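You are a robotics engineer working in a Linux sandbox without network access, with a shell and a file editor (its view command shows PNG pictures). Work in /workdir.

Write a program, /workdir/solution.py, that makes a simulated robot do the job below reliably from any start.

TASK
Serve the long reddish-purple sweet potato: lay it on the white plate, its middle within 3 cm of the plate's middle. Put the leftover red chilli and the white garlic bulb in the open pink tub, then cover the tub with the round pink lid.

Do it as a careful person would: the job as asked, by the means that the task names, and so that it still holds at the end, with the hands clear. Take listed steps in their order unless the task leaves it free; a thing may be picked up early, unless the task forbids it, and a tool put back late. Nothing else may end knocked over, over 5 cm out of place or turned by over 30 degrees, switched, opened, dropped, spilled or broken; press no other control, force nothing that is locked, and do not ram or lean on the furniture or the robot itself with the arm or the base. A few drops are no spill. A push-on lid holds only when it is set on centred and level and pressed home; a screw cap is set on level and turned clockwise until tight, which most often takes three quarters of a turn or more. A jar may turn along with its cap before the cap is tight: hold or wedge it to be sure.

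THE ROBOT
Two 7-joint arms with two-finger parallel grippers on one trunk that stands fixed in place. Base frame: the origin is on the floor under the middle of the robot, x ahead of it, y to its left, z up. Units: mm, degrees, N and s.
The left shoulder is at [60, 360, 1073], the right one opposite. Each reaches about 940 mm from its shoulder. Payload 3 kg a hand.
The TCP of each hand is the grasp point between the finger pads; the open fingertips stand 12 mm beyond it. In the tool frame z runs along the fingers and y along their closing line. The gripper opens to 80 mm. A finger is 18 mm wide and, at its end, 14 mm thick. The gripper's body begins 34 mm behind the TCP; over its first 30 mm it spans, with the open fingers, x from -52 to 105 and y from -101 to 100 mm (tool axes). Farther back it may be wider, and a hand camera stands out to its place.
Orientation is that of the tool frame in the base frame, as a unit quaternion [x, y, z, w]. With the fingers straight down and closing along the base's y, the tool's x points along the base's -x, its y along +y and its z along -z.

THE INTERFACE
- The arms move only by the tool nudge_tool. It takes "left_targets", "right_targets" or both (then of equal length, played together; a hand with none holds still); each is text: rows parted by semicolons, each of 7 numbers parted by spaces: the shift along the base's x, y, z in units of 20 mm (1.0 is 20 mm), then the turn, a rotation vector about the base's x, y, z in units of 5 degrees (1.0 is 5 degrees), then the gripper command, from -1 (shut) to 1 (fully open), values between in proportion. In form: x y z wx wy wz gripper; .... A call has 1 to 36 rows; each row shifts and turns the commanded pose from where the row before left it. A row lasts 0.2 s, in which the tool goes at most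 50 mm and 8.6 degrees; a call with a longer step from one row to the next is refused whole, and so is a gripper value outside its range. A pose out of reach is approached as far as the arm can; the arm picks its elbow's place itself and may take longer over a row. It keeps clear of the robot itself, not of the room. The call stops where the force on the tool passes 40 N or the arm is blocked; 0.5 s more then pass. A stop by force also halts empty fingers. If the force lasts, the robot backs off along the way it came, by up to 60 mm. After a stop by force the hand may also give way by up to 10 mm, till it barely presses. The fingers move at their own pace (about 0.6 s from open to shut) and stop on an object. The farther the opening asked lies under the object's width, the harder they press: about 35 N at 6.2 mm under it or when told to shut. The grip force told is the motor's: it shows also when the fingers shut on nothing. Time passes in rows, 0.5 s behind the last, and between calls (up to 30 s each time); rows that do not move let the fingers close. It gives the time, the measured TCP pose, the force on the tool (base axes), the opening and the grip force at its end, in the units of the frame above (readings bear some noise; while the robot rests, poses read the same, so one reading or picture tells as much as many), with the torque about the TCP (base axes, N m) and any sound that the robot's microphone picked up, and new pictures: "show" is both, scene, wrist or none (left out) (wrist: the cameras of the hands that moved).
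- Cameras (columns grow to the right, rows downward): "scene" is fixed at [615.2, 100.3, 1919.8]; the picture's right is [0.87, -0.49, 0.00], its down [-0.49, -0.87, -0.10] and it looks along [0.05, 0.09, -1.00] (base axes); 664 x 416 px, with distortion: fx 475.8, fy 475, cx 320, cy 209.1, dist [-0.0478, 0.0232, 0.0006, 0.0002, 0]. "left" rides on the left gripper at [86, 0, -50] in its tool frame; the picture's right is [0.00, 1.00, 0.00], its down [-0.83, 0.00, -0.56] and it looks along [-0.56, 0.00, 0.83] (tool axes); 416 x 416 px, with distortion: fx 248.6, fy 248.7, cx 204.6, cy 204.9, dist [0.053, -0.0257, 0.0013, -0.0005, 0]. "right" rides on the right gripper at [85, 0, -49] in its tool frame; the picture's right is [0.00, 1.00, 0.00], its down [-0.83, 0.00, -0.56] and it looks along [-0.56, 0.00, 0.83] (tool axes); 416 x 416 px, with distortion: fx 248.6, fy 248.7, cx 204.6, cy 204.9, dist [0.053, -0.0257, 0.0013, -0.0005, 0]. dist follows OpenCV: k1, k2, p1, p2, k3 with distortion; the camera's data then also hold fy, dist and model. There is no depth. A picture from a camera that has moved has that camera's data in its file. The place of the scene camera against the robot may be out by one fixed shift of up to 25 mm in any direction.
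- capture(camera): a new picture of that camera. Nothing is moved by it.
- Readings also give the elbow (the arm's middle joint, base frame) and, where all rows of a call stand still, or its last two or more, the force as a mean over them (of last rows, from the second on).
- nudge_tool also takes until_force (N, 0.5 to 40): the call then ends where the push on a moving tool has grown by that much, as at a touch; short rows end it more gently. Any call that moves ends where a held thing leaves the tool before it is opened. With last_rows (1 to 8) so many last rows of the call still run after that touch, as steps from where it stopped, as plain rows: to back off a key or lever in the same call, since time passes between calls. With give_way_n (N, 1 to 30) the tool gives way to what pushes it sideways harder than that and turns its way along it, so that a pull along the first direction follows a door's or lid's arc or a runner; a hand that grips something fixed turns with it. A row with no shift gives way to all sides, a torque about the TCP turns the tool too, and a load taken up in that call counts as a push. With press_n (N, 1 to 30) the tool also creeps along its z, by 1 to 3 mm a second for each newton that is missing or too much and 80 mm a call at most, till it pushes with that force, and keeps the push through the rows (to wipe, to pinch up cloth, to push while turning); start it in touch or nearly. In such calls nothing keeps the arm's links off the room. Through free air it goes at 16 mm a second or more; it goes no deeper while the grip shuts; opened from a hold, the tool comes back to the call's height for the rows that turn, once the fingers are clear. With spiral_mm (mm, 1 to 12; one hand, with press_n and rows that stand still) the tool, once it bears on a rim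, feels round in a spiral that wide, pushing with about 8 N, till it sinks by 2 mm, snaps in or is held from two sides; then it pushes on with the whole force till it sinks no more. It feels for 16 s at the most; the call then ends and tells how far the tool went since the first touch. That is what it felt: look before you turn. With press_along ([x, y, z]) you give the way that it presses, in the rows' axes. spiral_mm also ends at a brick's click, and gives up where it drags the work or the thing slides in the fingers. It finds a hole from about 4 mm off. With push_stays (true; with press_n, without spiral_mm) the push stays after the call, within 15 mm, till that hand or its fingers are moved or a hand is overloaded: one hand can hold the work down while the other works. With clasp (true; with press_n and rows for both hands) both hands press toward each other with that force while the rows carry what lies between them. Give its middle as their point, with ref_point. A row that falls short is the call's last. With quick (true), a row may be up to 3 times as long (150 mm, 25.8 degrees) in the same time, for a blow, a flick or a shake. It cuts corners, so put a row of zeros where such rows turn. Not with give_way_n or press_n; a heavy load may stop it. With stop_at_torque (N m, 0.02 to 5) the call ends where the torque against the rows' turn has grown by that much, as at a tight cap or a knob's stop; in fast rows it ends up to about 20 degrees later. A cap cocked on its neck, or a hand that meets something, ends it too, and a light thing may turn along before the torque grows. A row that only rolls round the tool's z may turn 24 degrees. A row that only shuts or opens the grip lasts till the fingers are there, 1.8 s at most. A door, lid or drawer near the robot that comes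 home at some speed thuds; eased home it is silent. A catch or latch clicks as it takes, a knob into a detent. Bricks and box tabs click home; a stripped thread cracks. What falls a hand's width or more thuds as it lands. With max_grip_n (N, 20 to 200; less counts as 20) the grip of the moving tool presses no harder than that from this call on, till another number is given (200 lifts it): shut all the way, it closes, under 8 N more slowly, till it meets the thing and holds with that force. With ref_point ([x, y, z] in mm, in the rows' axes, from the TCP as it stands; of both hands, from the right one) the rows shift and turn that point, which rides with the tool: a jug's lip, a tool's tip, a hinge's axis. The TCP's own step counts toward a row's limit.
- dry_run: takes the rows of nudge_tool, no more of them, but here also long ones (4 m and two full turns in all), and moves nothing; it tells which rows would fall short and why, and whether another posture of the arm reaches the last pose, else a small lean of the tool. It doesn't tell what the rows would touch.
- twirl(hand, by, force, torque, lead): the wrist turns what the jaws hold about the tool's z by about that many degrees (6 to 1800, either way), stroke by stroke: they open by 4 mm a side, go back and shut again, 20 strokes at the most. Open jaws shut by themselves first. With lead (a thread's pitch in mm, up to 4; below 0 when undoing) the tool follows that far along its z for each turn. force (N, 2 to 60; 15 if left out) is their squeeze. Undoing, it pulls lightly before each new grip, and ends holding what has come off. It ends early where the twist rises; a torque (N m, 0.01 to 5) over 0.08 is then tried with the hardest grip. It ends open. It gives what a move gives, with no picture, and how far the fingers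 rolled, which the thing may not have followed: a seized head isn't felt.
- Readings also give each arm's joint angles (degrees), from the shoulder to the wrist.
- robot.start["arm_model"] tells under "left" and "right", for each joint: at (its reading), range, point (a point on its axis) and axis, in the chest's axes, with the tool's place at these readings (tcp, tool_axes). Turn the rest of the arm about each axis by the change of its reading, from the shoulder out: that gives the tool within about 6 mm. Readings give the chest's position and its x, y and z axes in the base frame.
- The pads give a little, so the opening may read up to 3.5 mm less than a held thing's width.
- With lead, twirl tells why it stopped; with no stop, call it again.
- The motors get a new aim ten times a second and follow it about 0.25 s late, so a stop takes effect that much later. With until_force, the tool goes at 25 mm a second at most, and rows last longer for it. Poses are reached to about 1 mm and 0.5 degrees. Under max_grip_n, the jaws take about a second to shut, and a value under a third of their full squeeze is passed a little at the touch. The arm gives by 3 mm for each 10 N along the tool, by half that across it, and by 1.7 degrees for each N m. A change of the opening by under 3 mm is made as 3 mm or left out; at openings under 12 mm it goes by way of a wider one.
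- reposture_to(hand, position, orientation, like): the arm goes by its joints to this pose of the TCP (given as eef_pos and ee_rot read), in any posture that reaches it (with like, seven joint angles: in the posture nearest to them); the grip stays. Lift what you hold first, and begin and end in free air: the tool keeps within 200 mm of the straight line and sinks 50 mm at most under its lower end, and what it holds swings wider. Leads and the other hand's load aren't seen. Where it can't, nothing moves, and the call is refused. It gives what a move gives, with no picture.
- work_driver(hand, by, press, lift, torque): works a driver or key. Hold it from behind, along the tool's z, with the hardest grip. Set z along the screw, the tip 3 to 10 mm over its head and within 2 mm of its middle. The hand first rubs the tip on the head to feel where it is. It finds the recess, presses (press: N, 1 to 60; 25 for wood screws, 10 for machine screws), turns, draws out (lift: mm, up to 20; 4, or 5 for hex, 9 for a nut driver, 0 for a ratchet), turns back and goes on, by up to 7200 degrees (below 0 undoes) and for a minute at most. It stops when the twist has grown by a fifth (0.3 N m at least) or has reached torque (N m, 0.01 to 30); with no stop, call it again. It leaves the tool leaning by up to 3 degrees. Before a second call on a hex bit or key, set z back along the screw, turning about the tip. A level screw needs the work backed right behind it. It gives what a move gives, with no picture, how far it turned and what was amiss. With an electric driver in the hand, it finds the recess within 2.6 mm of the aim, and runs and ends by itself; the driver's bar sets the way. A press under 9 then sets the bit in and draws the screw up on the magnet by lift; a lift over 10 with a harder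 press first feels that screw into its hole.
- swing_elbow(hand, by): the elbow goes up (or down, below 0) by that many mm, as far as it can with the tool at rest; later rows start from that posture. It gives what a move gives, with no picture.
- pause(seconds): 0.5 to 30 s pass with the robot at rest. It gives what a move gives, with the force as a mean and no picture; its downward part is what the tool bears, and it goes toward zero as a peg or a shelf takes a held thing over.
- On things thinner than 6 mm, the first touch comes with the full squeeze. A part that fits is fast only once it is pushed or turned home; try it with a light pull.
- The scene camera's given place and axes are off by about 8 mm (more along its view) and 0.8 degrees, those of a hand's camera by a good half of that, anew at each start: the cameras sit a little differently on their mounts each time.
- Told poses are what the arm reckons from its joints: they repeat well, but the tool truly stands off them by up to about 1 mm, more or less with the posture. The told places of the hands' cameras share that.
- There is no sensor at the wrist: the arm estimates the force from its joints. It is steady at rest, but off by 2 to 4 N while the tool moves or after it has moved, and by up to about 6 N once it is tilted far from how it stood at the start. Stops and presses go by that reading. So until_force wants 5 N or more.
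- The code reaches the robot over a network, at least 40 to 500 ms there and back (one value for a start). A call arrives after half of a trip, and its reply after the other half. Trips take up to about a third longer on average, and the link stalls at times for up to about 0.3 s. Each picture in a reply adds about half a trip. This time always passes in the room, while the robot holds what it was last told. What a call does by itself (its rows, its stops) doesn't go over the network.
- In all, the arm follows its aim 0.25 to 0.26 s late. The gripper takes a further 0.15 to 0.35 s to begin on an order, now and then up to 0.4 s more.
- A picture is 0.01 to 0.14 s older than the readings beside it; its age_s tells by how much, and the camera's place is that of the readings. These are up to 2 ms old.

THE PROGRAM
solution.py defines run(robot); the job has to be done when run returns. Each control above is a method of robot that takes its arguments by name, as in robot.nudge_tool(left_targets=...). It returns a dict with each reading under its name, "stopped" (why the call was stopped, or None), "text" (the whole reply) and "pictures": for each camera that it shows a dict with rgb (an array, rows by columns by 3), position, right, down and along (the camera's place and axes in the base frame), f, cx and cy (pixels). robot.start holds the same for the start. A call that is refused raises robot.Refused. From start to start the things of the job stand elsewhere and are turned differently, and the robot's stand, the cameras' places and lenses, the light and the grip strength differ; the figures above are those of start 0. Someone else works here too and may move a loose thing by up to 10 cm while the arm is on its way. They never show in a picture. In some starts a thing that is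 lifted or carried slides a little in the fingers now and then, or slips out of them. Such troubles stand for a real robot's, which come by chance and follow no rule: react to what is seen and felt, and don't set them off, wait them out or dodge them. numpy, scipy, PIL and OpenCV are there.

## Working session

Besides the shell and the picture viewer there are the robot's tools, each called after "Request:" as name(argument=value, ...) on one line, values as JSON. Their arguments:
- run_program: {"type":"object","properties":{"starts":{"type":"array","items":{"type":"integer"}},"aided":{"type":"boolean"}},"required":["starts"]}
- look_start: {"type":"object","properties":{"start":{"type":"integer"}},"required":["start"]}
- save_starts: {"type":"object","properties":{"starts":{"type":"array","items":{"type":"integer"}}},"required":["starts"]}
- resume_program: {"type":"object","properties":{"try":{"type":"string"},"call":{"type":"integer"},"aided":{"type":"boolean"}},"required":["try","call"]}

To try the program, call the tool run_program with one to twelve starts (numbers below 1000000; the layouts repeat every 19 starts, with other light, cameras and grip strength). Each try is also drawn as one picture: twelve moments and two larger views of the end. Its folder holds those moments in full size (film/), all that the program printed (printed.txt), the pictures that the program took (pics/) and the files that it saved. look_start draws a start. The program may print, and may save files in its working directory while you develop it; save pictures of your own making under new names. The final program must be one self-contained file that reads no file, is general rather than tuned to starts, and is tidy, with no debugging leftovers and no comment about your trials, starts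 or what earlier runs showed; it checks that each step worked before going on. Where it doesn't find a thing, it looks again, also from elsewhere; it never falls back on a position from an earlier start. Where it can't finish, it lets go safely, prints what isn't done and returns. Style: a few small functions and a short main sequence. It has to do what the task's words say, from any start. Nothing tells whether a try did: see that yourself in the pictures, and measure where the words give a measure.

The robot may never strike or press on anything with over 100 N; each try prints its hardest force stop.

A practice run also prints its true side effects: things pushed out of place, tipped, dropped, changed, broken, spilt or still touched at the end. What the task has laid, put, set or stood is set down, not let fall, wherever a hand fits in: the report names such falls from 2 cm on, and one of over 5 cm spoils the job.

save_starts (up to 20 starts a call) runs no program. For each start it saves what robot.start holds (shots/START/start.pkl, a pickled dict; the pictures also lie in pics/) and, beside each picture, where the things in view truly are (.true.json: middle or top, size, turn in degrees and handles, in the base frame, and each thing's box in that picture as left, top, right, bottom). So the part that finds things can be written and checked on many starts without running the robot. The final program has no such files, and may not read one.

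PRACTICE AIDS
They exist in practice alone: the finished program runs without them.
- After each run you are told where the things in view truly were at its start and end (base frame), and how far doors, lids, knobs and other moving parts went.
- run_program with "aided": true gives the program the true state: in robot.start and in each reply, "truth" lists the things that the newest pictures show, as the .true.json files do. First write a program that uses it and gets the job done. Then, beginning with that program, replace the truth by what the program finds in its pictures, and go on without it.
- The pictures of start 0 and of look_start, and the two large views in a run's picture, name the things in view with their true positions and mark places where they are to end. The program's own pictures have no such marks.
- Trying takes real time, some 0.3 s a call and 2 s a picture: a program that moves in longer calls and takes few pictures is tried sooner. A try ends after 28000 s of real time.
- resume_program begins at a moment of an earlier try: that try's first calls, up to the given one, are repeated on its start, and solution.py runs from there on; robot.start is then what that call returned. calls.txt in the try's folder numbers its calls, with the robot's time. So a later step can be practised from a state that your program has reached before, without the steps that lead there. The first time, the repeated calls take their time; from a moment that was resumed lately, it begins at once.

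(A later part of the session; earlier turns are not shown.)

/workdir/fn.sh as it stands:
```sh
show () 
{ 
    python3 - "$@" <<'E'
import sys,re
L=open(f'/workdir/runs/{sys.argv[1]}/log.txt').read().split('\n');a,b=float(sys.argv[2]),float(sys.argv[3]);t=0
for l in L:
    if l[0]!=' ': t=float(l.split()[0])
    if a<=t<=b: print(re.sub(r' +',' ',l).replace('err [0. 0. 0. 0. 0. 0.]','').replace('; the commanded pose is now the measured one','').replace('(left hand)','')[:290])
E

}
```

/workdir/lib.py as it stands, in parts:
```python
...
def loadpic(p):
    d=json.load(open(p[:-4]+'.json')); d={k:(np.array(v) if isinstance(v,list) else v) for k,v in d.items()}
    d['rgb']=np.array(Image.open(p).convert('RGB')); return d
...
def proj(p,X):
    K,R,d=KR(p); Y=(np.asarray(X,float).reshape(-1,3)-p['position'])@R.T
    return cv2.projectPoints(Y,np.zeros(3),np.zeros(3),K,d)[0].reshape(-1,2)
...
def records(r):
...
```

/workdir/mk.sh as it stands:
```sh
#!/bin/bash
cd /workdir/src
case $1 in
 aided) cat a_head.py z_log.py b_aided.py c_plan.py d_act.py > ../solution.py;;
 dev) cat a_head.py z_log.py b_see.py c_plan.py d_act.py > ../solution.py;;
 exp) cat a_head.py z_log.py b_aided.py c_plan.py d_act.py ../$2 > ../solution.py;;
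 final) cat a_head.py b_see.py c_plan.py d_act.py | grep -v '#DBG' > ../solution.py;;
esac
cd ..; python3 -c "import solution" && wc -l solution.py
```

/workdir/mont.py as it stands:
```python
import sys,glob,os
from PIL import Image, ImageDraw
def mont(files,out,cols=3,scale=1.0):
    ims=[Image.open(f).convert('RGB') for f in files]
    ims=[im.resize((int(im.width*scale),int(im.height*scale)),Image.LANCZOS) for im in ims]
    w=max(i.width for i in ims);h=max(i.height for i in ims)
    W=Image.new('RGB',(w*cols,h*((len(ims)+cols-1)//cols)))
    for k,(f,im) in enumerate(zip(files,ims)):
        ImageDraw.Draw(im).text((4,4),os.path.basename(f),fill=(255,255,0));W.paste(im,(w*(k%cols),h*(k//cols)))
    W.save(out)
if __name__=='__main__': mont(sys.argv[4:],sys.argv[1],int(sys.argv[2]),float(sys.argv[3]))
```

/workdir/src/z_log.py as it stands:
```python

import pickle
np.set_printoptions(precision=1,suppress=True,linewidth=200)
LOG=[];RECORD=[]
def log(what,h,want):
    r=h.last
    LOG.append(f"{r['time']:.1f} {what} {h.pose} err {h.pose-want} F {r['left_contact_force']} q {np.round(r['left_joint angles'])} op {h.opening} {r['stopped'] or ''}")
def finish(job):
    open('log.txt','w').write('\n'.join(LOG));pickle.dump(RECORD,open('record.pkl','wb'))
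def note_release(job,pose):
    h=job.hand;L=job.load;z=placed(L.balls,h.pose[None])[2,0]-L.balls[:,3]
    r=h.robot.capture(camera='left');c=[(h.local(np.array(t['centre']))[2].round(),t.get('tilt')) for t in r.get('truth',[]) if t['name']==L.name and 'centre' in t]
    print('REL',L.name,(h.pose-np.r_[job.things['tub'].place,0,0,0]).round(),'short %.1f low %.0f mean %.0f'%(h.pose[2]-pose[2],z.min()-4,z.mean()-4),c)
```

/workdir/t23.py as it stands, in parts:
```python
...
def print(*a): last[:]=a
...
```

Request:
run_program(starts=[7], aided=true)

```text
start 7: the program ran to its end; ended at 137 s after 67 calls; force stops 0; side effects: none; picture: runs/017_start7/film.png
truly, at the start (base frame, mm): sweet potato middle [704.0, 386.0, 880.0], turned 1.0 degrees; plate middle [660.0, 80.0, 871.0], turned -90.0 degrees; chilli middle [621.0, 251.0, 867.0], turned -99.0 degrees; washing tub middle [880.0, 55.0, 923.0], turned -90.0 degrees; garlic middle [824.0, 403.0, 882.0], turned 1.0 degrees; tub lid middle [960.0, 265.0, 882.0], turned -90.0 degrees; sieve middle [926.0, 375.0, 1182.0], turned -90.0 degrees; mug middle [750.0, 263.0, 910.0], turned 60.0 degrees
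truly, at the end (base frame, mm): sweet potato middle [704.0, 386.0, 880.0], turned 1.0 degrees; plate middle [660.0, 80.0, 871.0], turned -90.0 degrees; chilli middle [621.0, 251.0, 867.0], turned -99.0 degrees; washing tub middle [856.0, 53.0, 923.0], turned -92.0 degrees; garlic middle [824.0, 403.0, 882.0], turned 1.0 degrees; tub lid middle [857.0, 53.0, 1008.0], turned -114.0 degrees; chopping board middle [925.0, -91.0, 1090.0], turned -180.0 degrees; sieve middle [926.0, 375.0, 1182.0], turned -90.0 degrees; mug middle [750.0, 263.0, 910.0], turned 60.0 degrees; kitchen roll middle [1148.0, 83.0, 1110.0], turned -90.0 degrees; soy sauce bottle middle [1172.0, -50.0, 1125.0], turned -125.0 degrees
   SEEN tub [313. 157.   0.] was [337. 159.   0.] tilt 0
tub Thing(place=array([313., 157.,   0.]), yaw=np.float64(-92.0))
   SEEN lid [388. 383.   0.] was [417. 369.   0.] tilt 0
lid Thing(place=array([388., 383.,   0.]), yaw=np.float64(-90.0))
```

```bash
cd /workdir && sed -i "s/print('REL',L.name,/LOG.append(' REL');print('REL',L.name,/; s/mean %.0f'%(h.pose\[2\]-pose\[2\],z.min()-4,z.mean()-4),c)/mean %.0f'%(h.pose[2]-pose[2],z.min()-4,z.mean()-4),[int(a) for a,b in c])/" src/z_log.py && sed -i 's/if n in known and norm(known\[n\].place-p)>5: LOG.append(\(.*\));print(LOG\[-1\])/if n in known and norm(known[n].place-p)>5: LOG.append(\1);norm(p[:2]-[330,160])>95 and print(LOG[-1])/' src/b_aided.py && ./mk.sh aided && python3 mont.py v/m.png 5 0.8 $(ls runs/015_start3/pics/*_left.png | tail -n +2)
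```

```text
693 solution.py
```

View /workdir/v/m.png

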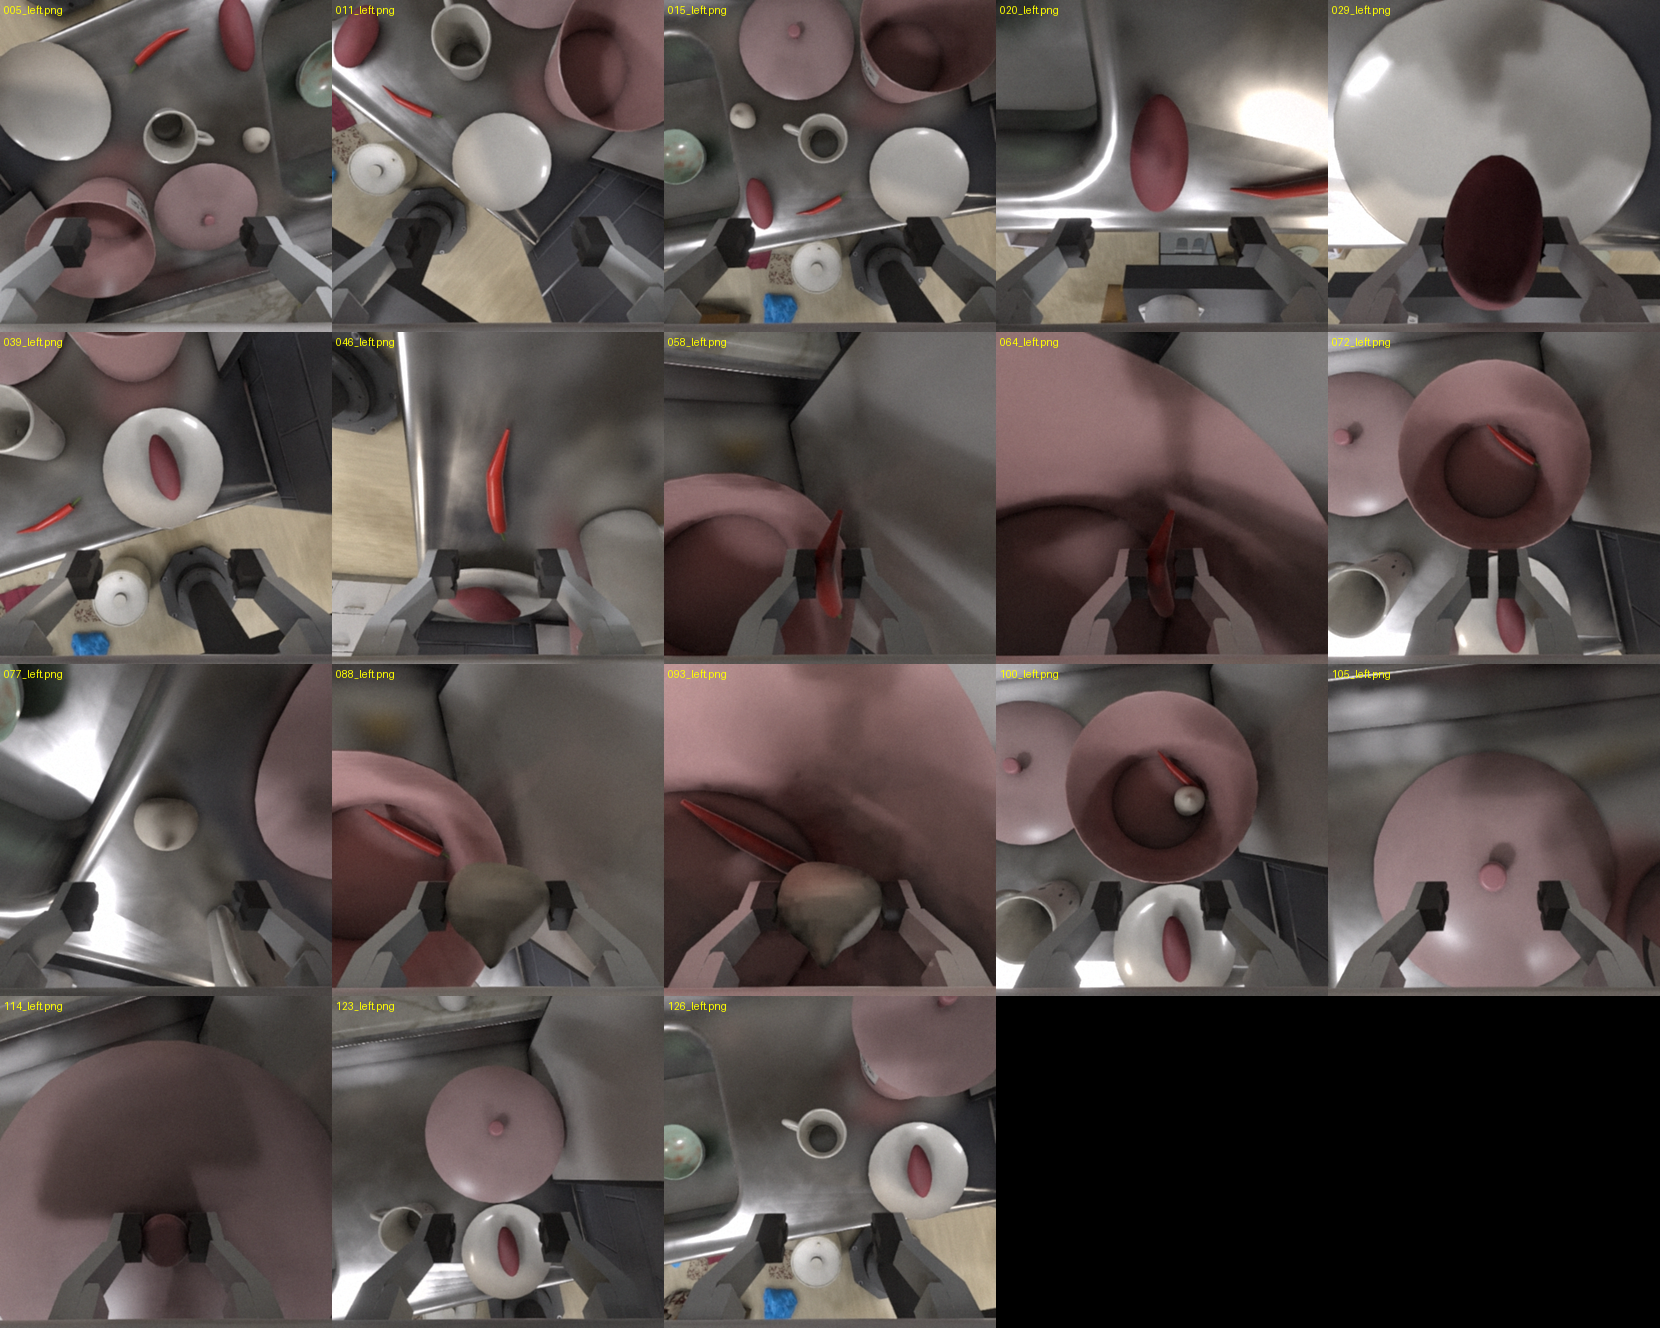

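Request:
run_program(starts=[6,9,10,11,14,15,16,17,18,19], aided=true)

```text
start 6: the program ran to its end; ended at 219 s after 104 calls; force stops 0; side effects: chilli was let fall 3 cm into its place; garlic was let fall 2 cm into its place; picture: runs/018_start6/film.png
truly, at the start (base frame, mm): sweet potato middle [552.0, 497.0, 880.0], turned 1.0 degrees; plate middle [560.0, 180.0, 871.0], turned -90.0 degrees; chilli middle [482.0, 438.0, 867.0], turned -177.0 degrees; washing tub middle [780.0, 155.0, 923.0], turned -90.0 degrees; garlic middle [693.0, 477.0, 882.0], turned -177.0 degrees; tub lid middle [860.0, 365.0, 882.0], turned -90.0 degrees; mug middle [650.0, 363.0, 910.0], turned 60.0 degrees
truly, at the end (base frame, mm): sweet potato middle [560.0, 180.0, 884.0], turned 20.0 degrees; plate middle [560.0, 180.0, 871.0], turned -90.0 degrees; washing tub middle [779.0, 150.0, 923.0], turned -91.0 degrees; tub lid middle [780.0, 150.0, 1008.0], turned -126.0 degrees; mug middle [650.0, 363.0, 910.0], turned 60.0 degrees; sieve middle [826.0, 475.0, 1182.0], turned -90.0 degrees; fridge freezer door middle [508.0, -468.0, 1265.0], turned to 0.0 degrees (shut 0.0, open 112.0); chopping board middle [825.0, 9.0, 1090.0], turned 180.0 degrees
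truly, parts that move: right sink door turns from 0 (shut) to 95 (open) degrees: 0 at the start, 0 to 0 on the way, 0 at the end; corner cupboard door turns from 0 (shut) to 95 (open) degrees: 0 at the start, 0 to 0 on the way, 0 at the end; fridge freezer door turns from 0 (shut) to 112 (open) degrees: 0 at the start, 0 to 0 on the way, 0 at the end
REL chilli [  32.   36.   61.   26.   25. -188.] short -0.9 low 7 mean 29 [41]
REL garlic [  17.  -44.   60.   20.  -22. -154.] short -0.6 low 34 mean 34 [62]

start 9: the program ran to its end; ended at 222 s after 119 calls; force stops 0; side effects: chilli was let fall 2 cm into its place; picture: runs/018_start9/film.png
truly, at the start (base frame, mm): sweet potato middle [667.0, 402.0, 880.0], turned 1.0 degrees; plate middle [660.0, 80.0, 871.0], turned -90.0 degrees; chilli middle [583.0, 314.0, 867.0], turned 127.0 degrees; washing tub middle [880.0, 55.0, 923.0], turned -90.0 degrees; garlic middle [780.0, 383.0, 882.0], turned -163.0 degrees; tub lid middle [960.0, 265.0, 882.0], turned -90.0 degrees
truly, at the end (base frame, mm): sweet potato middle [660.0, 79.0, 884.0], turned 20.0 degrees; plate middle [660.0, 80.0, 871.0], turned -90.0 degrees; washing tub middle [856.0, 55.0, 923.0], turned -92.0 degrees; tub lid middle [857.0, 56.0, 1008.0], turned -102.0 degrees; sieve middle [927.0, 375.0, 1182.0], turned -90.0 degrees; mug middle [750.0, 263.0, 910.0], turned 60.0 degrees; chopping board middle [925.0, -91.0, 1090.0], turned 180.0 degrees
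truly, parts that move: right sink door turns from 0 (shut) to 95 (open) degrees: 0 at the start, 0 to 0 on the way, 0 at the end; corner cupboard door turns from 0 (shut) to 95 (open) degrees: 0 at the start, 0 to 0 on the way, 0 at the end
REL chilli [  44.   15.   64.   36.    2. -227.] short -1.3 low 9 mean 32 [43]
REL garlic [  17.  -48.   63.   22.  -32. -181.] short 2.2 low 39 mean 39 [66]

start 10: the program ran to its end; ended at 13 s after 8 calls; force stops 0; side effects: none; picture: runs/018_start10/film.png
truly, at the start (base frame, mm): sweet potato middle [589.0, 395.0, 880.0], turned 1.0 degrees; plate middle [560.0, 80.0, 871.0], turned -90.0 degrees; chilli middle [502.0, 288.0, 867.0], turned -90.0 degrees; washing tub middle [780.0, 55.0, 923.0], turned -90.0 degrees; garlic middle [724.0, 403.0, 882.0], turned 1.0 degrees; tub lid middle [860.0, 265.0, 882.0], turned -90.0 degrees; chopping board middle [825.0, -91.0, 1090.0], turned 180.0 degrees; sieve middle [826.0, 375.0, 1182.0], turned -90.0 degrees; mug middle [650.0, 263.0, 910.0], turned 60.0 degrees
truly, at the end (base frame, mm): sweet potato middle [589.0, 395.0, 880.0], turned 1.0 degrees; plate middle [560.0, 80.0, 871.0], turned -90.0 degrees; chilli middle [502.0, 288.0, 867.0], turned -90.0 degrees; washing tub middle [780.0, 55.0, 923.0], turned -90.0 degrees; garlic middle [724.0, 403.0, 882.0], turned 1.0 degrees; tub lid middle [860.0, 265.0, 882.0], turned -90.0 degrees; mug middle [650.0, 263.0, 910.0], turned 60.0 degrees; sieve middle [826.0, 375.0, 1182.0], turned -90.0 degrees; chopping board middle [825.0, -91.0, 1090.0], turned 180.0 degrees
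Stopped because the hand did not get where it was to go (out of reach). Not done: potato to plate, chilli to tub, garlic to tub, lid to tub

start 11: the program ran to its end; ended at 213 s after 111 calls; force stops 0; side effects: chilli was let fall 2 cm into its place; garlic was let fall 4 cm into its place; picture: runs/018_start11/film.png
truly, at the start (base frame, mm): sweet potato middle [552.0, 482.0, 880.0], turned 1.0 degrees; plate middle [560.0, 180.0, 871.0], turned -90.0 degrees; chilli middle [521.0, 350.0, 867.0], turned 39.0 degrees; washing tub middle [780.0, 155.0, 923.0], turned -90.0 degrees; garlic middle [655.0, 495.0, 882.0], turned -22.0 degrees; tub lid middle [860.0, 365.0, 882.0], turned -90.0 degrees
truly, at the end (base frame, mm): sweet potato middle [560.0, 181.0, 884.0], turned 20.0 degrees; plate middle [560.0, 180.0, 871.0], turned -90.0 degrees; washing tub middle [773.0, 155.0, 923.0], turned -92.0 degrees; tub lid middle [773.0, 155.0, 1008.0], turned -126.0 degrees; mug middle [654.0, 367.0, 910.0], turned 60.0 degrees; sieve middle [827.0, 475.0, 1182.0], turned -90.0 degrees; fridge freezer door middle [508.0, -468.0, 1265.0], turned to 0.0 degrees (shut 0.0, open 112.0); chopping board middle [825.0, 9.0, 1090.0], turned 180.0 degrees
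truly, parts that move: fridge freezer door turns from 0 (shut) to 112 (open) degrees: 0 at the start, 0 to 0 on the way, 0 at the end; right sink door turns from 0 (shut) to 95 (open) degrees: 0 at the start, 0 to 0 on the way, 0 at the end; corner cupboard door turns from 0 (shut) to 95 (open) degrees: 0 at the start, 0 to 0 on the way, 0 at the end
   SEEN mug [211. 371.   0.] was [207. 367.   0.] tilt 0
REL chilli [  35.  -40.   62.   31.  -23. -161.] short 1.8 low 19 mean 35 [47]
REL garlic [   6.   44.   60.   15.   28. -186.] short 1.3 low 35 mean 35 [61]

start 14: the program ran to its end; ended at 208 s after 119 calls; force stops 0; side effects: chilli was let fall 3 cm into its place; picture: runs/018_start14/film.png
truly, at the start (base frame, mm): sweet potato middle [613.0, 497.0, 880.0], turned 1.0 degrees; plate middle [560.0, 180.0, 871.0], turned -90.0 degrees; chilli middle [522.0, 409.0, 867.0], turned 87.0 degrees; washing tub middle [780.0, 155.0, 923.0], turned -90.0 degrees; garlic middle [725.0, 503.0, 882.0], turned 1.0 degrees; tub lid middle [860.0, 365.0, 882.0], turned -90.0 degrees
truly, at the end (base frame, mm): sweet potato middle [559.0, 180.0, 884.0], turned -3.0 degrees; plate middle [560.0, 180.0, 871.0], turned -90.0 degrees; washing tub middle [778.0, 157.0, 923.0], turned -91.0 degrees; tub lid middle [777.0, 159.0, 1008.0], turned -126.0 degrees; mug middle [650.0, 363.0, 910.0], turned 60.0 degrees; sieve middle [827.0, 475.0, 1182.0], turned -90.0 degrees; fridge freezer door middle [508.0, -468.0, 1265.0], turned to 0.0 degrees (shut 0.0, open 112.0); chopping board middle [825.0, 9.0, 1090.0], turned 180.0 degrees
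truly, parts that move: fridge freezer door turns from 0 (shut) to 112 (open) degrees: 0 at the start, 0 to 0 on the way, 0 at the end; right sink door turns from 0 (shut) to 95 (open) degrees: 0 at the start, 0 to 0 on the way, 0 at the end; corner cupboard door turns from 0 (shut) to 95 (open) degrees: 0 at the start, 0 to 0 on the way, 0 at the end
REL chilli [  35.   36.   61.   26.   26. -186.] short -1.4 low 7 mean 30 [42]
REL garlic [  15.   45.   58.   20.   25. -202.] short -1.1 low 33 mean 33 [59]

start 15: the program ran to its end; ended at 214 s after 106 calls; force stops 0; side effects: chilli was let fall 3 cm into its place; picture: runs/018_start15/film.png
truly, at the start (base frame, mm): sweet potato middle [187.0, 756.0, 880.0], turned 46.0 degrees; plate middle [410.0, 523.0, 871.0], turned -45.0 degrees; chilli middle [187.0, 659.0, 867.0], turned 51.0 degrees; washing tub middle [583.0, 661.0, 923.0], turned -45.0 degrees; garlic middle [298.0, 868.0, 882.0], turned 46.0 degrees; tub lid middle [491.0, 866.0, 882.0], turned -45.0 degrees; fridge freezer door middle [832.0, 28.0, 1265.0], turned to 0.0 degrees (shut 0.0, open 112.0); sieve middle [390.0, 920.0, 1182.0], turned -45.0 degrees
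truly, at the end (base frame, mm): sweet potato middle [410.0, 524.0, 884.0], turned 65.0 degrees; plate middle [410.0, 523.0, 871.0], turned -45.0 degrees; washing tub middle [581.0, 661.0, 923.0], turned -45.0 degrees; tub lid middle [581.0, 661.0, 1008.0], turned -69.0 degrees; mug middle [344.0, 717.0, 910.0], turned 105.0 degrees; sieve middle [390.0, 920.0, 1182.0], turned -45.0 degrees; chopping board middle [718.0, 590.0, 1090.0], turned -135.0 degrees
truly, parts that move: fridge freezer door turns from 0 (shut) to 112 (open) degrees: 0 at the start, 0 to 0 on the way, 0 at the end; right sink door turns from 0 (shut) to 95 (open) degrees: 0 at the start, 0 to 0 on the way, 0 at the end; corner cupboard door turns from 0 (shut) to 95 (open) degrees: 0 at the start, 0 to 0 on the way, 0 at the end
REL chilli [  23.   36.   60.   22.   25. -186.] short -0.9 low 8 mean 29 [41]
REL garlic [  16.   45.   59.   20.   25. -202.] short -0.2 low 34 mean 34 [60]

start 16: the program ran to its end; ended at 222 s after 108 calls; force stops 0; side effects: chilli was let fall 3 cm into its place; garlic was let fall 3 cm into its place; picture: runs/018_start16/film.png
truly, at the start (base frame, mm): sweet potato middle [603.0, 385.0, 880.0], turned 1.0 degrees; plate middle [560.0, 80.0, 871.0], turned -90.0 degrees; chilli middle [540.0, 267.0, 867.0], turned 116.0 degrees; washing tub middle [780.0, 55.0, 923.0], turned -90.0 degrees; garlic middle [725.0, 403.0, 882.0], turned 1.0 degrees; tub lid middle [860.0, 265.0, 882.0], turned -90.0 degrees; sieve middle [827.0, 375.0, 1182.0], turned -90.0 degrees; mug middle [650.0, 263.0, 910.0], turned 60.0 degrees
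truly, at the end (base frame, mm): sweet potato middle [560.0, 79.0, 884.0], turned -7.0 degrees; plate middle [560.0, 80.0, 871.0], turned -90.0 degrees; washing tub middle [779.0, 55.0, 923.0], turned -90.0 degrees; tub lid middle [779.0, 55.0, 1008.0], turned -126.0 degrees; sieve middle [827.0, 375.0, 1182.0], turned -90.0 degrees; mug middle [650.0, 263.0, 910.0], turned 60.0 degrees; fridge freezer door middle [508.0, -568.0, 1265.0], turned to 0.0 degrees (shut 0.0, open 112.0); chopping board middle [825.0, -91.0, 1090.0], turned 180.0 degrees
truly, parts that move: right sink door turns from 0 (shut) to 95 (open) degrees: 0 at the start, 0 to 0 on the way, 0 at the end; corner cupboard door turns from 0 (shut) to 95 (open) degrees: 0 at the start, 0 to 0 on the way, 0 at the end; fridge freezer door turns from 0 (shut) to 112 (open) degrees: 0 at the start, 0 to 0 on the way, 0 at the end
REL chilli [  25.   37.   60.   23.   25. -186.] short -1.2 low 9 mean 30 [42]
REL garlic [  12.   44.   59.   19.   26. -194.] short 0.2 low 34 mean 34 [60]

start 17: the program ran to its end; ended at 264 s after 141 calls; force stops 0; side effects: chilli was let fall 3 cm into its place; picture: runs/018_start17/film.png
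truly, at the start (base frame, mm): sweet potato middle [587.0, 374.0, 880.0], turned 1.0 degrees; plate middle [610.0, 80.0, 871.0], turned -90.0 degrees; chilli middle [548.0, 226.0, 867.0], turned 23.0 degrees; washing tub middle [830.0, 55.0, 923.0], turned -90.0 degrees; garlic middle [716.0, 372.0, 882.0], turned -176.0 degrees; tub lid middle [910.0, 265.0, 882.0], turned -90.0 degrees; sieve middle [876.0, 375.0, 1182.0], turned -90.0 degrees; mug middle [700.0, 263.0, 910.0], turned 60.0 degrees
truly, at the end (base frame, mm): sweet potato middle [610.0, 80.0, 884.0], turned 22.0 degrees; plate middle [610.0, 80.0, 871.0], turned -90.0 degrees; washing tub middle [832.0, 52.0, 923.0], turned -90.0 degrees; tub lid middle [832.0, 51.0, 1008.0], turned -126.0 degrees; sieve middle [876.0, 375.0, 1182.0], turned -90.0 degrees; mug middle [700.0, 263.0, 910.0], turned 60.0 degrees; fridge freezer door middle [558.0, -568.0, 1265.0], turned to 0.0 degrees (shut 0.0, open 112.0); chopping board middle [875.0, -91.0, 1090.0], turned 180.0 degrees
truly, parts that move: right sink door turns from 0 (shut) to 95 (open) degrees: 0 at the start, 0 to 0 on the way, 0 at the end; corner cupboard door turns from 0 (shut) to 95 (open) degrees: 0 at the start, 0 to 0 on the way, 0 at the end; fridge freezer door turns from 0 (shut) to 112 (open) degrees: 0 at the start, 0 to 0 on the way, 0 at the end
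Trying again: the chilli is not in the hand.
   SEEN chilli [ 82. 422.   0.] was [ 55. 330.   0.] tilt 0
Trying again: the hand did not get where it was to go (stopped in row 3 (left hand): the held thing left the tool; the commanded pose is now the measured one).
   SEEN chilli [ 82. 423.   0.] was [108.8 428.5   0. ] tilt 0
REL chilli [  29.  -45.   61.   24.  -30. -178.] short -1.4 low 24 mean 36 [46]
REL garlic [  10.  -50.   60.   18.  -31. -175.] short 0.4 low 31 mean 31 [59]

start 18: the program ran to its end; ended at 228 s after 122 calls; force stops 0; side effects: none; picture: runs/018_start18/film.png
truly, at the start (base frame, mm): sweet potato middle [684.0, 389.0, 880.0], turned 1.0 degrees; plate middle [660.0, 80.0, 871.0], turned -90.0 degrees; chilli middle [610.0, 294.0, 867.0], turned 78.0 degrees; washing tub middle [880.0, 55.0, 923.0], turned -90.0 degrees; garlic middle [824.0, 403.0, 882.0], turned 1.0 degrees; tub lid middle [960.0, 265.0, 882.0], turned -90.0 degrees; mug middle [750.0, 263.0, 910.0], turned 60.0 degrees; sieve middle [926.0, 375.0, 1182.0], turned -90.0 degrees
truly, at the end (base frame, mm): sweet potato middle [660.0, 80.0, 884.0], turned 20.0 degrees; plate middle [660.0, 80.0, 871.0], turned -90.0 degrees; washing tub middle [857.0, 48.0, 923.0], turned -91.0 degrees; tub lid middle [857.0, 47.0, 1008.0], turned -102.0 degrees; sieve middle [926.0, 375.0, 1182.0], turned -90.0 degrees; mug middle [750.0, 263.0, 910.0], turned 60.0 degrees; chopping board middle [925.0, -91.0, 1090.0], turned -180.0 degrees
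truly, parts that move: right sink door turns from 0 (shut) to 95 (open) degrees: 0 at the start, 0 to 0 on the way, 0 at the end; corner cupboard door turns from 0 (shut) to 95 (open) degrees: 0 at the start, 0 to 0 on the way, 0 at the end
REL chilli [  19.  -48.   64.   22.  -33. -186.] short -0.3 low -0 mean 28 [41]
REL garlic [  12.  -50.   62.   18.  -33. -186.] short 1.6 low 37 mean 37 [62]

start 19: the program ran to its end; ended at 219 s after 121 calls; force stops 0; side effects: chilli was let fall 3 cm into its place; garlic was let fall 4 cm into its place; picture: runs/018_start19/film.png
truly, at the start (base frame, mm): sweet potato middle [593.0, 380.0, 880.0], turned 1.0 degrees; plate middle [651.0, 63.0, 871.0], turned -97.0 degrees; chilli middle [578.0, 252.0, 867.0], turned 104.0 degrees; washing tub middle [880.0, 55.0, 923.0], turned -90.0 degrees; garlic middle [780.0, 385.0, 882.0], turned 17.0 degrees; tub lid middle [960.0, 265.0, 882.0], turned -90.0 degrees
truly, at the end (base frame, mm): sweet potato middle [651.0, 63.0, 884.0], turned 18.0 degrees; plate middle [651.0, 63.0, 871.0], turned -97.0 degrees; washing tub middle [857.0, 53.0, 923.0], turned -91.0 degrees; tub lid middle [857.0, 52.0, 1008.0], turned -114.0 degrees; sieve middle [926.0, 375.0, 1182.0], turned -90.0 degrees; mug middle [750.0, 263.0, 910.0], turned 60.0 degrees; chopping board middle [925.0, -91.0, 1090.0], turned -180.0 degrees
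truly, parts that move: right sink door turns from 0 (shut) to 95 (open) degrees: 0 at the start, 0 to 0 on the way, 0 at the end; corner cupboard door turns from 0 (shut) to 95 (open) degrees: 0 at the start, 0 to 0 on the way, 0 at the end
REL chilli [  44.   14.   64.   36.    2. -227.] short -1.3 low 11 mean 33 [46]
REL garlic [  17.  -49.   63.   21.  -32. -182.] short 1.5 low 38 mean 38 [63]
```

```bash
cd /workdir && . fn.sh; show 018_start10 0 20; echo; grep -n -B12 "SEEN mug" runs/018_start11/log.txt | cut -c1-200 | tr -s ' '; echo; show 018_start17 62 112
```

```text
5.1 move [192.1 314.8 328.1 -11.2 12. -25. ] err [-0.2 0.8 0.4 -0. -0.1 0. ] F [1.2, 0.8, -1.3] q [ 8. 17. 12. 77. -11. 101. -6.] op 79.9 
6.0 swing [192.3 314.8 327.7 -11.3 11.9 -25. ] err [-0. 0.8 -0. -0.1 -0.2 0. ] F [0.4, 0.9, -1.2] q [ 8. 17. 12. 77. -11. 101. -6.] op 79.9 
10.2 move [138.2 265.7 324.6 5.5 12. -82.9] err [-0.1 0.1 -0.7 0.3 0.2 0. ] F [-1.9, 1.8, -1.4] q [-56. 34. 101. 101. -45. 92. -34.] op 79.9 
11.2 swing [138.4 265.6 324.5 5.4 11.9 -82.8] err [ 0.1 0. -0.8 0.2 0.1 0.1] F [-1.2, -0.5, -0.6] q [-58. 28. 100. 101. -40. 89. -36.] op 79.9 
12.7 move [ 118. 246.3 324.9 11.7 11.6 -105.5] err [ 33.7 30. 1.9 -10.1 -0.1 35.4] F [0.1, 1.4, -0.5] q [-62. 33. 109. 108. -47. 87. -51.] op 79.9 

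24-54.5 move [ 36.8 207.4 256.4 32.6 -7.5 -187.7] err [-0.5 -0.3 -0.8 -0.1 -0.3 0.1] F [-0.2, -1.9, 0.2] q [ 25. -34. -5. 156. -16. 25. -155.] op 67.0 
25-55.5 swing [ 36.7 207.5 256.6 32.7 -7.4 -187.7] err [-0.6 -0.2 -0.6 0. -0.2 0.1] F [-0.7, -2.3, 0.4] q [ 25. -34. -5. 156. -16. 25. -155.] op 67.0 
26-58.9 grip [ 36.7 207.5 256.6 32.7 -7.4 -187.7] err [0. 0. 0. 0. 0. 0.] F [-0.5, -2.2, 0.5] q [ 25. -34. -5. 156. -16. 25. -155.] op 38.9 
27-62.7 move [ 99.8 371.2 85.1 1.4 -0.1 -136.7] err [ 0.4 -0.1 0.8 -0.3 -0.2 -0.2] F [-0.4, -1.4, -0.3] q [ 17. -1. -18. 140. -0. 39. -138.] op 38.9 
28-63.7 swing [ 100. 370.8 84.5 1.5 -0. -136.9] err [ 0.6 -0.5 0.2 -0.2 -0.2 -0.5] F [-0.9, -1.6, -0.8] q [ 17. -1. -18. 140. -0. 39. -138.] op 38.9 
29-64.9 move [ 99.8 372.1 84.6 1.4 0.1 -136.4] err [ 0.4 0.8 0.3 -0.2 -0.1 0. ] F [-0.7, -2.4, -0.2] q [ 17. -1. -18. 140. -0. 39. -137.] op 38.9 
30-67.0 move [ 99.9 371.4 61.9 1.6 0. -136.3] err [ 0.5 0.1 47.6 -0.1 -0.1 0.1] F [-1.2, -1.4, 0.5] q [ 17. 2. -18. 141. 1. 35. -138.] op 38.9 stopped in row 7 (left hand): the
31-69.7 move [ 98.8 371.1 14.2 2.1 0.3 -136.3] err [-0.6 -0.2 -0.1 0.4 0.2 0.1] F [-2.1, -1.8, 2.2] q [ 16. 9. -17. 142. 5. 27. -140.] op 38.9 
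32-72.5 grip [ 98.8 371.3 14.1 1.9 0.4 -136.3] err [0. 0. 0. 0. 0. 0.] F [-0.6, -1.0, 1.0] q [ 16. 9. -17. 142. 5. 27. -140.] op 9.1 
33-73.8 move [ 98.8 371.6 34.5 1.9 0.4 -136.3] err [0. 0.3 0.4 0. 0. 0. ] F [-1.6, -1.6, -2.0] q [ 17. 6. -17. 142. 3. 30. -139.] op 9.1 
34-81.9 move [ 372.3 119.2 194.2 30.9 -23.3 -160.6] err [-0.2 0.1 -1. -0.1 -0.1 0.2] F [-0.3, -2.3, -0.8] q [ 18. 31. -1. 90. 30. 25. -166.] op 9.1 
35-82.9 swing [ 372.4 119.6 194.6 30.9 -23.3 -160.6] err [-0.1 0.5 -0.6 -0.1 -0.1 0.2] F [-0.2, -1.2, 0.1] q [ 18. 31. -1. 90. 30. 25. -166.] op 9.1 
36: SEEN mug [211. 371. 0.] was [207. 367. 0.] tilt 0

62.6 swing [ 36.5 252.8 197.7 24.5 -6.3 -121. ] err [ 0.3 0.4 0.5 -0.1 -0.2 -0. ] F [-0.2, 0.8, -2.9] q [ 12. -14. 13. 145. -3. 24. -93.] op 40.2 
65.5 move [ 32.6 287.8 138.8 17.4 -0.9 -46.6] err [ 0.1 0.5 0.3 0. -0. 0.2] F [-0.8, -0.2, -0.2] q [ -2. -10. 24. 146. -4. 26. -21.] op 40.2 
66.5 swing [ 32.6 287.7 138.9 17.5 -0.8 -46.9] err [ 0.1 0.4 0.4 0.1 0. -0.1] F [-0.3, -0.2, -0.2] q [ -2. -10. 24. 146. -4. 26. -21.] op 40.2 
69.2 move [ 29.5 318.9 85.5 10.7 4.1 20.7] err [ 0.2 -0.2 0.4 -0.1 0. 0. ] F [0.0, -1.1, 1.0] q [-11. -3. 29. 145. -12. 29. 49.] op 40.2 
70.2 swing [ 29.4 318.9 85.5 10.7 4. 20.5] err [ 0.1 -0.2 0.4 -0.1 0. -0.2] F [0.2, -1.0, 1.0] q [-11. -3. 29. 145. -12. 29. 49.] op 40.2 
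71.4 move [ 29.6 319.1 84.5 10.6 4.2 21. ] err [ 0.3 0. -0.6 -0.2 0.2 0.3] F [-0.5, -1.7, 0.9] q [-11. -3. 29. 145. -12. 29. 50.] op 40.2 
74.9 move [ 29.3 319.7 14.3 11. 3.8 20.7] err [ 0. 0.6 -0.8 0.2 -0.3 0. ] F [-1.4, -0.1, 0.7] q [-10. 9. 25. 145. -31. 20. 64.] op 40.2 
77.4 grip [ 29.3 319.7 14.4 11. 3.8 20.7]  F [-1.4, -0.1, 0.9] q [-10. 9. 25. 145. -31. 20. 64.] op 0.0 
78.9 grip [ 29.3 319.7 14.4 11. 3.8 20.7]  F [-1.5, -0.1, 0.7] q [-10. 9. 25. 145. -31. 20. 64.] op 10.1 
81.0 move [ 29. 319.1 74.8 11. 3.7 20.6] err [-0.3 -0.6 0.4 0. -0. -0.1] F [-1.4, 0.5, -3.9] q [-10. -1. 28. 146. -14. 27. 51.] op 10.1 
83.8 move [ 10.8 328.7 134.1 18.4 0.3 -47.9] err [ 0.5 -0.6 0.4 -0.1 -0.4 -0.3] F [-0.3, -0.6, -2.8] q [ -1. -15. 20. 153. -3. 24. -27.] op 10.1 
84.8 swing [ 10.8 329. 134.1 18.4 0.3 -47.7] err [ 0.5 -0.3 0.4 -0.1 -0.4 -0. ] F [0.0, -0.4, -3.0] q [ -1. -15. 20. 153. -3. 24. -27.] op 10.1 
87.5 move [ -9.3 339.7 192.3 26.3 -2.2 -116. ] err [-0.8 0.2 -0.3 0.4 0.2 -0.1] F [-0.8, -0.7, -2.8] q [ 15. -27. 2. 158. -11. 23. -90.] op 10.1 
88.5 swing [ -9.3 340. 192.1 26.3 -2.2 -115.9] err [-0.8 0.5 -0.5 0.4 0.2 0.1] F [-1.2, -0.9, -2.1] q [ 15. -27. 2. 158. -11. 23. -90.] op 10.1 
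91.2 move [ -27.7 349.5 252. 33.3 -5.2 -184.3] err [-0.5 -0.2 0.5 -0.1 0.2 -0.1] F [-0.2, 0.8, -3.1] q [ 28. -40. -13. 160. -26. 27. -149.] op 10.1 
92.2 swing [ -27.3 349.8 251.7 33.2 -5.4 -184.2] err [-0.1 0.1 0.2 -0.2 0.1 0. ] F [0.2, 0.2, -3.0] q [ 28. -40. -13. 160. -26. 27. -149.] op 10.1 
 SEEN chilli [ 82. 422. 0.] was [ 55. 330. 0.] tilt 0
94.2 grip [ -27.3 349.8 251.7 33.2 -5.4 -184.2]  F [0.2, 0.3, -3.1] q [ 28. -40. -13. 160. -26. 27. -149.] op 39.9 
97.4 move [ 109.4 427.8 84.7 3.5 1. -166.7] err [ 0.3 -0.5 0.5 -0.1 -0.1 0.1] F [-1.7, 0.4, -2.1] q [ 34. 9. -30. 130. 5. 39. -166.] op 39.9 
98.4 swing [ 109.2 427.3 84.2 3.7 1.1 -166.8] err [ 0.1 -1. 0. 0.1 0.1 -0. ] F [-1.3, -0.2, -1.8] q [ 34. 9. -30. 130. 5. 39. -166.] op 39.9 
99.6 move [ 109.1 428.6 84.4 3.7 1.1 -166.8] err [-0. 0.3 0.2 0.1 0.1 -0. ] F [-0.5, -1.3, -1.6] q [ 34. 9. -30. 130. 5. 39. -166.] op 39.9 
103.3 move [ 109. 428.7 14.3 3.7 1.1 -166.8] err [-0.1 0.4 0.1 0.1 0.1 -0. ] F [-0.1, 0.0, 0.7] q [ 30. 18. -26. 131. 12. 30. -171.] op 39.9 
105.8 grip [ 109.1 428.4 14.3 3.3 1.1 -166.8]  F [-0.9, 0.6, 0.9] q [ 30. 18. -26. 131. 12. 30. -171.] op 9.4 
107.3 move [ 108.8 428.5 34. 3.3 1.1 -166.8] err [-0.3 0.1 -0.3 0. 0. 0. ] F [-2.2, 0.6, -4.5] q [ 31. 15. -26. 131. 10. 33. -170.] op 0.0 stopped in row 3 : the held thing left the tool
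109.5 move [ 108.5 429.1 93.8 3.3 1.1 -166.8] err [-0.3 0.6 -0.2 0. 0. 0. ] F [-0.6, 2.1, -3.5] q [ 32. 8. -28. 130. 4. 40. -165.] op 0.0 
111.4 move [ 23.9 426.6 250.7 34. 2.3 -171.7] err [ 0.1 -0.9 0.1 0.1 -0.1 -0. ] F [-0.6, -0.5, -1.6] q [ 22. -32. -18. 154. -33. 26. -142.] op 0.0 
```

```bash
cd /workdir && cat > t24.py <<'E'
from lib import *
out=[]
for r in ['018_start11','018_start9']:
    for f,c,T,x in records(r)[1:4]:
        p=loadpic(f);im=cv2.resize(p['rgb'],None,fx=3,fy=3,interpolation=cv2.INTER_CUBIC)
        t=[t for t in T if t['name']=='mug'][0];a=np.linspace(0,6.28,40)
        for z,rr in((960,40),(860,36)):
            uv=proj(p,np.c_[t['centre'][0]+rr*np.cos(a),t['centre'][1]+rr*np.sin(a),0*a+z])
            for u in uv: cv2.circle(im,tuple(((u+.5)*3).astype(int)),1,(0,255,0),-1)
        u=((proj(p,t['centre'])[0])*3).astype(int);im=np.pad(im,((300,300),(300,300),(0,0)));out.append(im[u[1]+110:u[1]+490,u[0]+110:u[0]+490]);print(t)
Image.fromarray(np.vstack([np.hstack(out[:3]),np.hstack(out[3:])])).save('v/m.png')
E
python3 t24.py | head -1; cat runs/018_start10/calls.txt
```

```text
{'name': 'mug', 'centre': [650.0, 363.0, 910.0], 'size': [119.0, 80.0, 100.0], 'yaw': 60.0, 'tilt': 0, 'foot_top_z': [860.0, 960.0], 'handles': [[677.0, 409.0, 917.0]]}
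1 1.4 s nudge_tool
2 1.5 s capture
3 5.1 s nudge_tool
4 6.0 s swing_elbow
5 6.1 s capture
6 10.2 s nudge_tool
7 11.2 s swing_elbow
8 12.7 s nudge_tool
```

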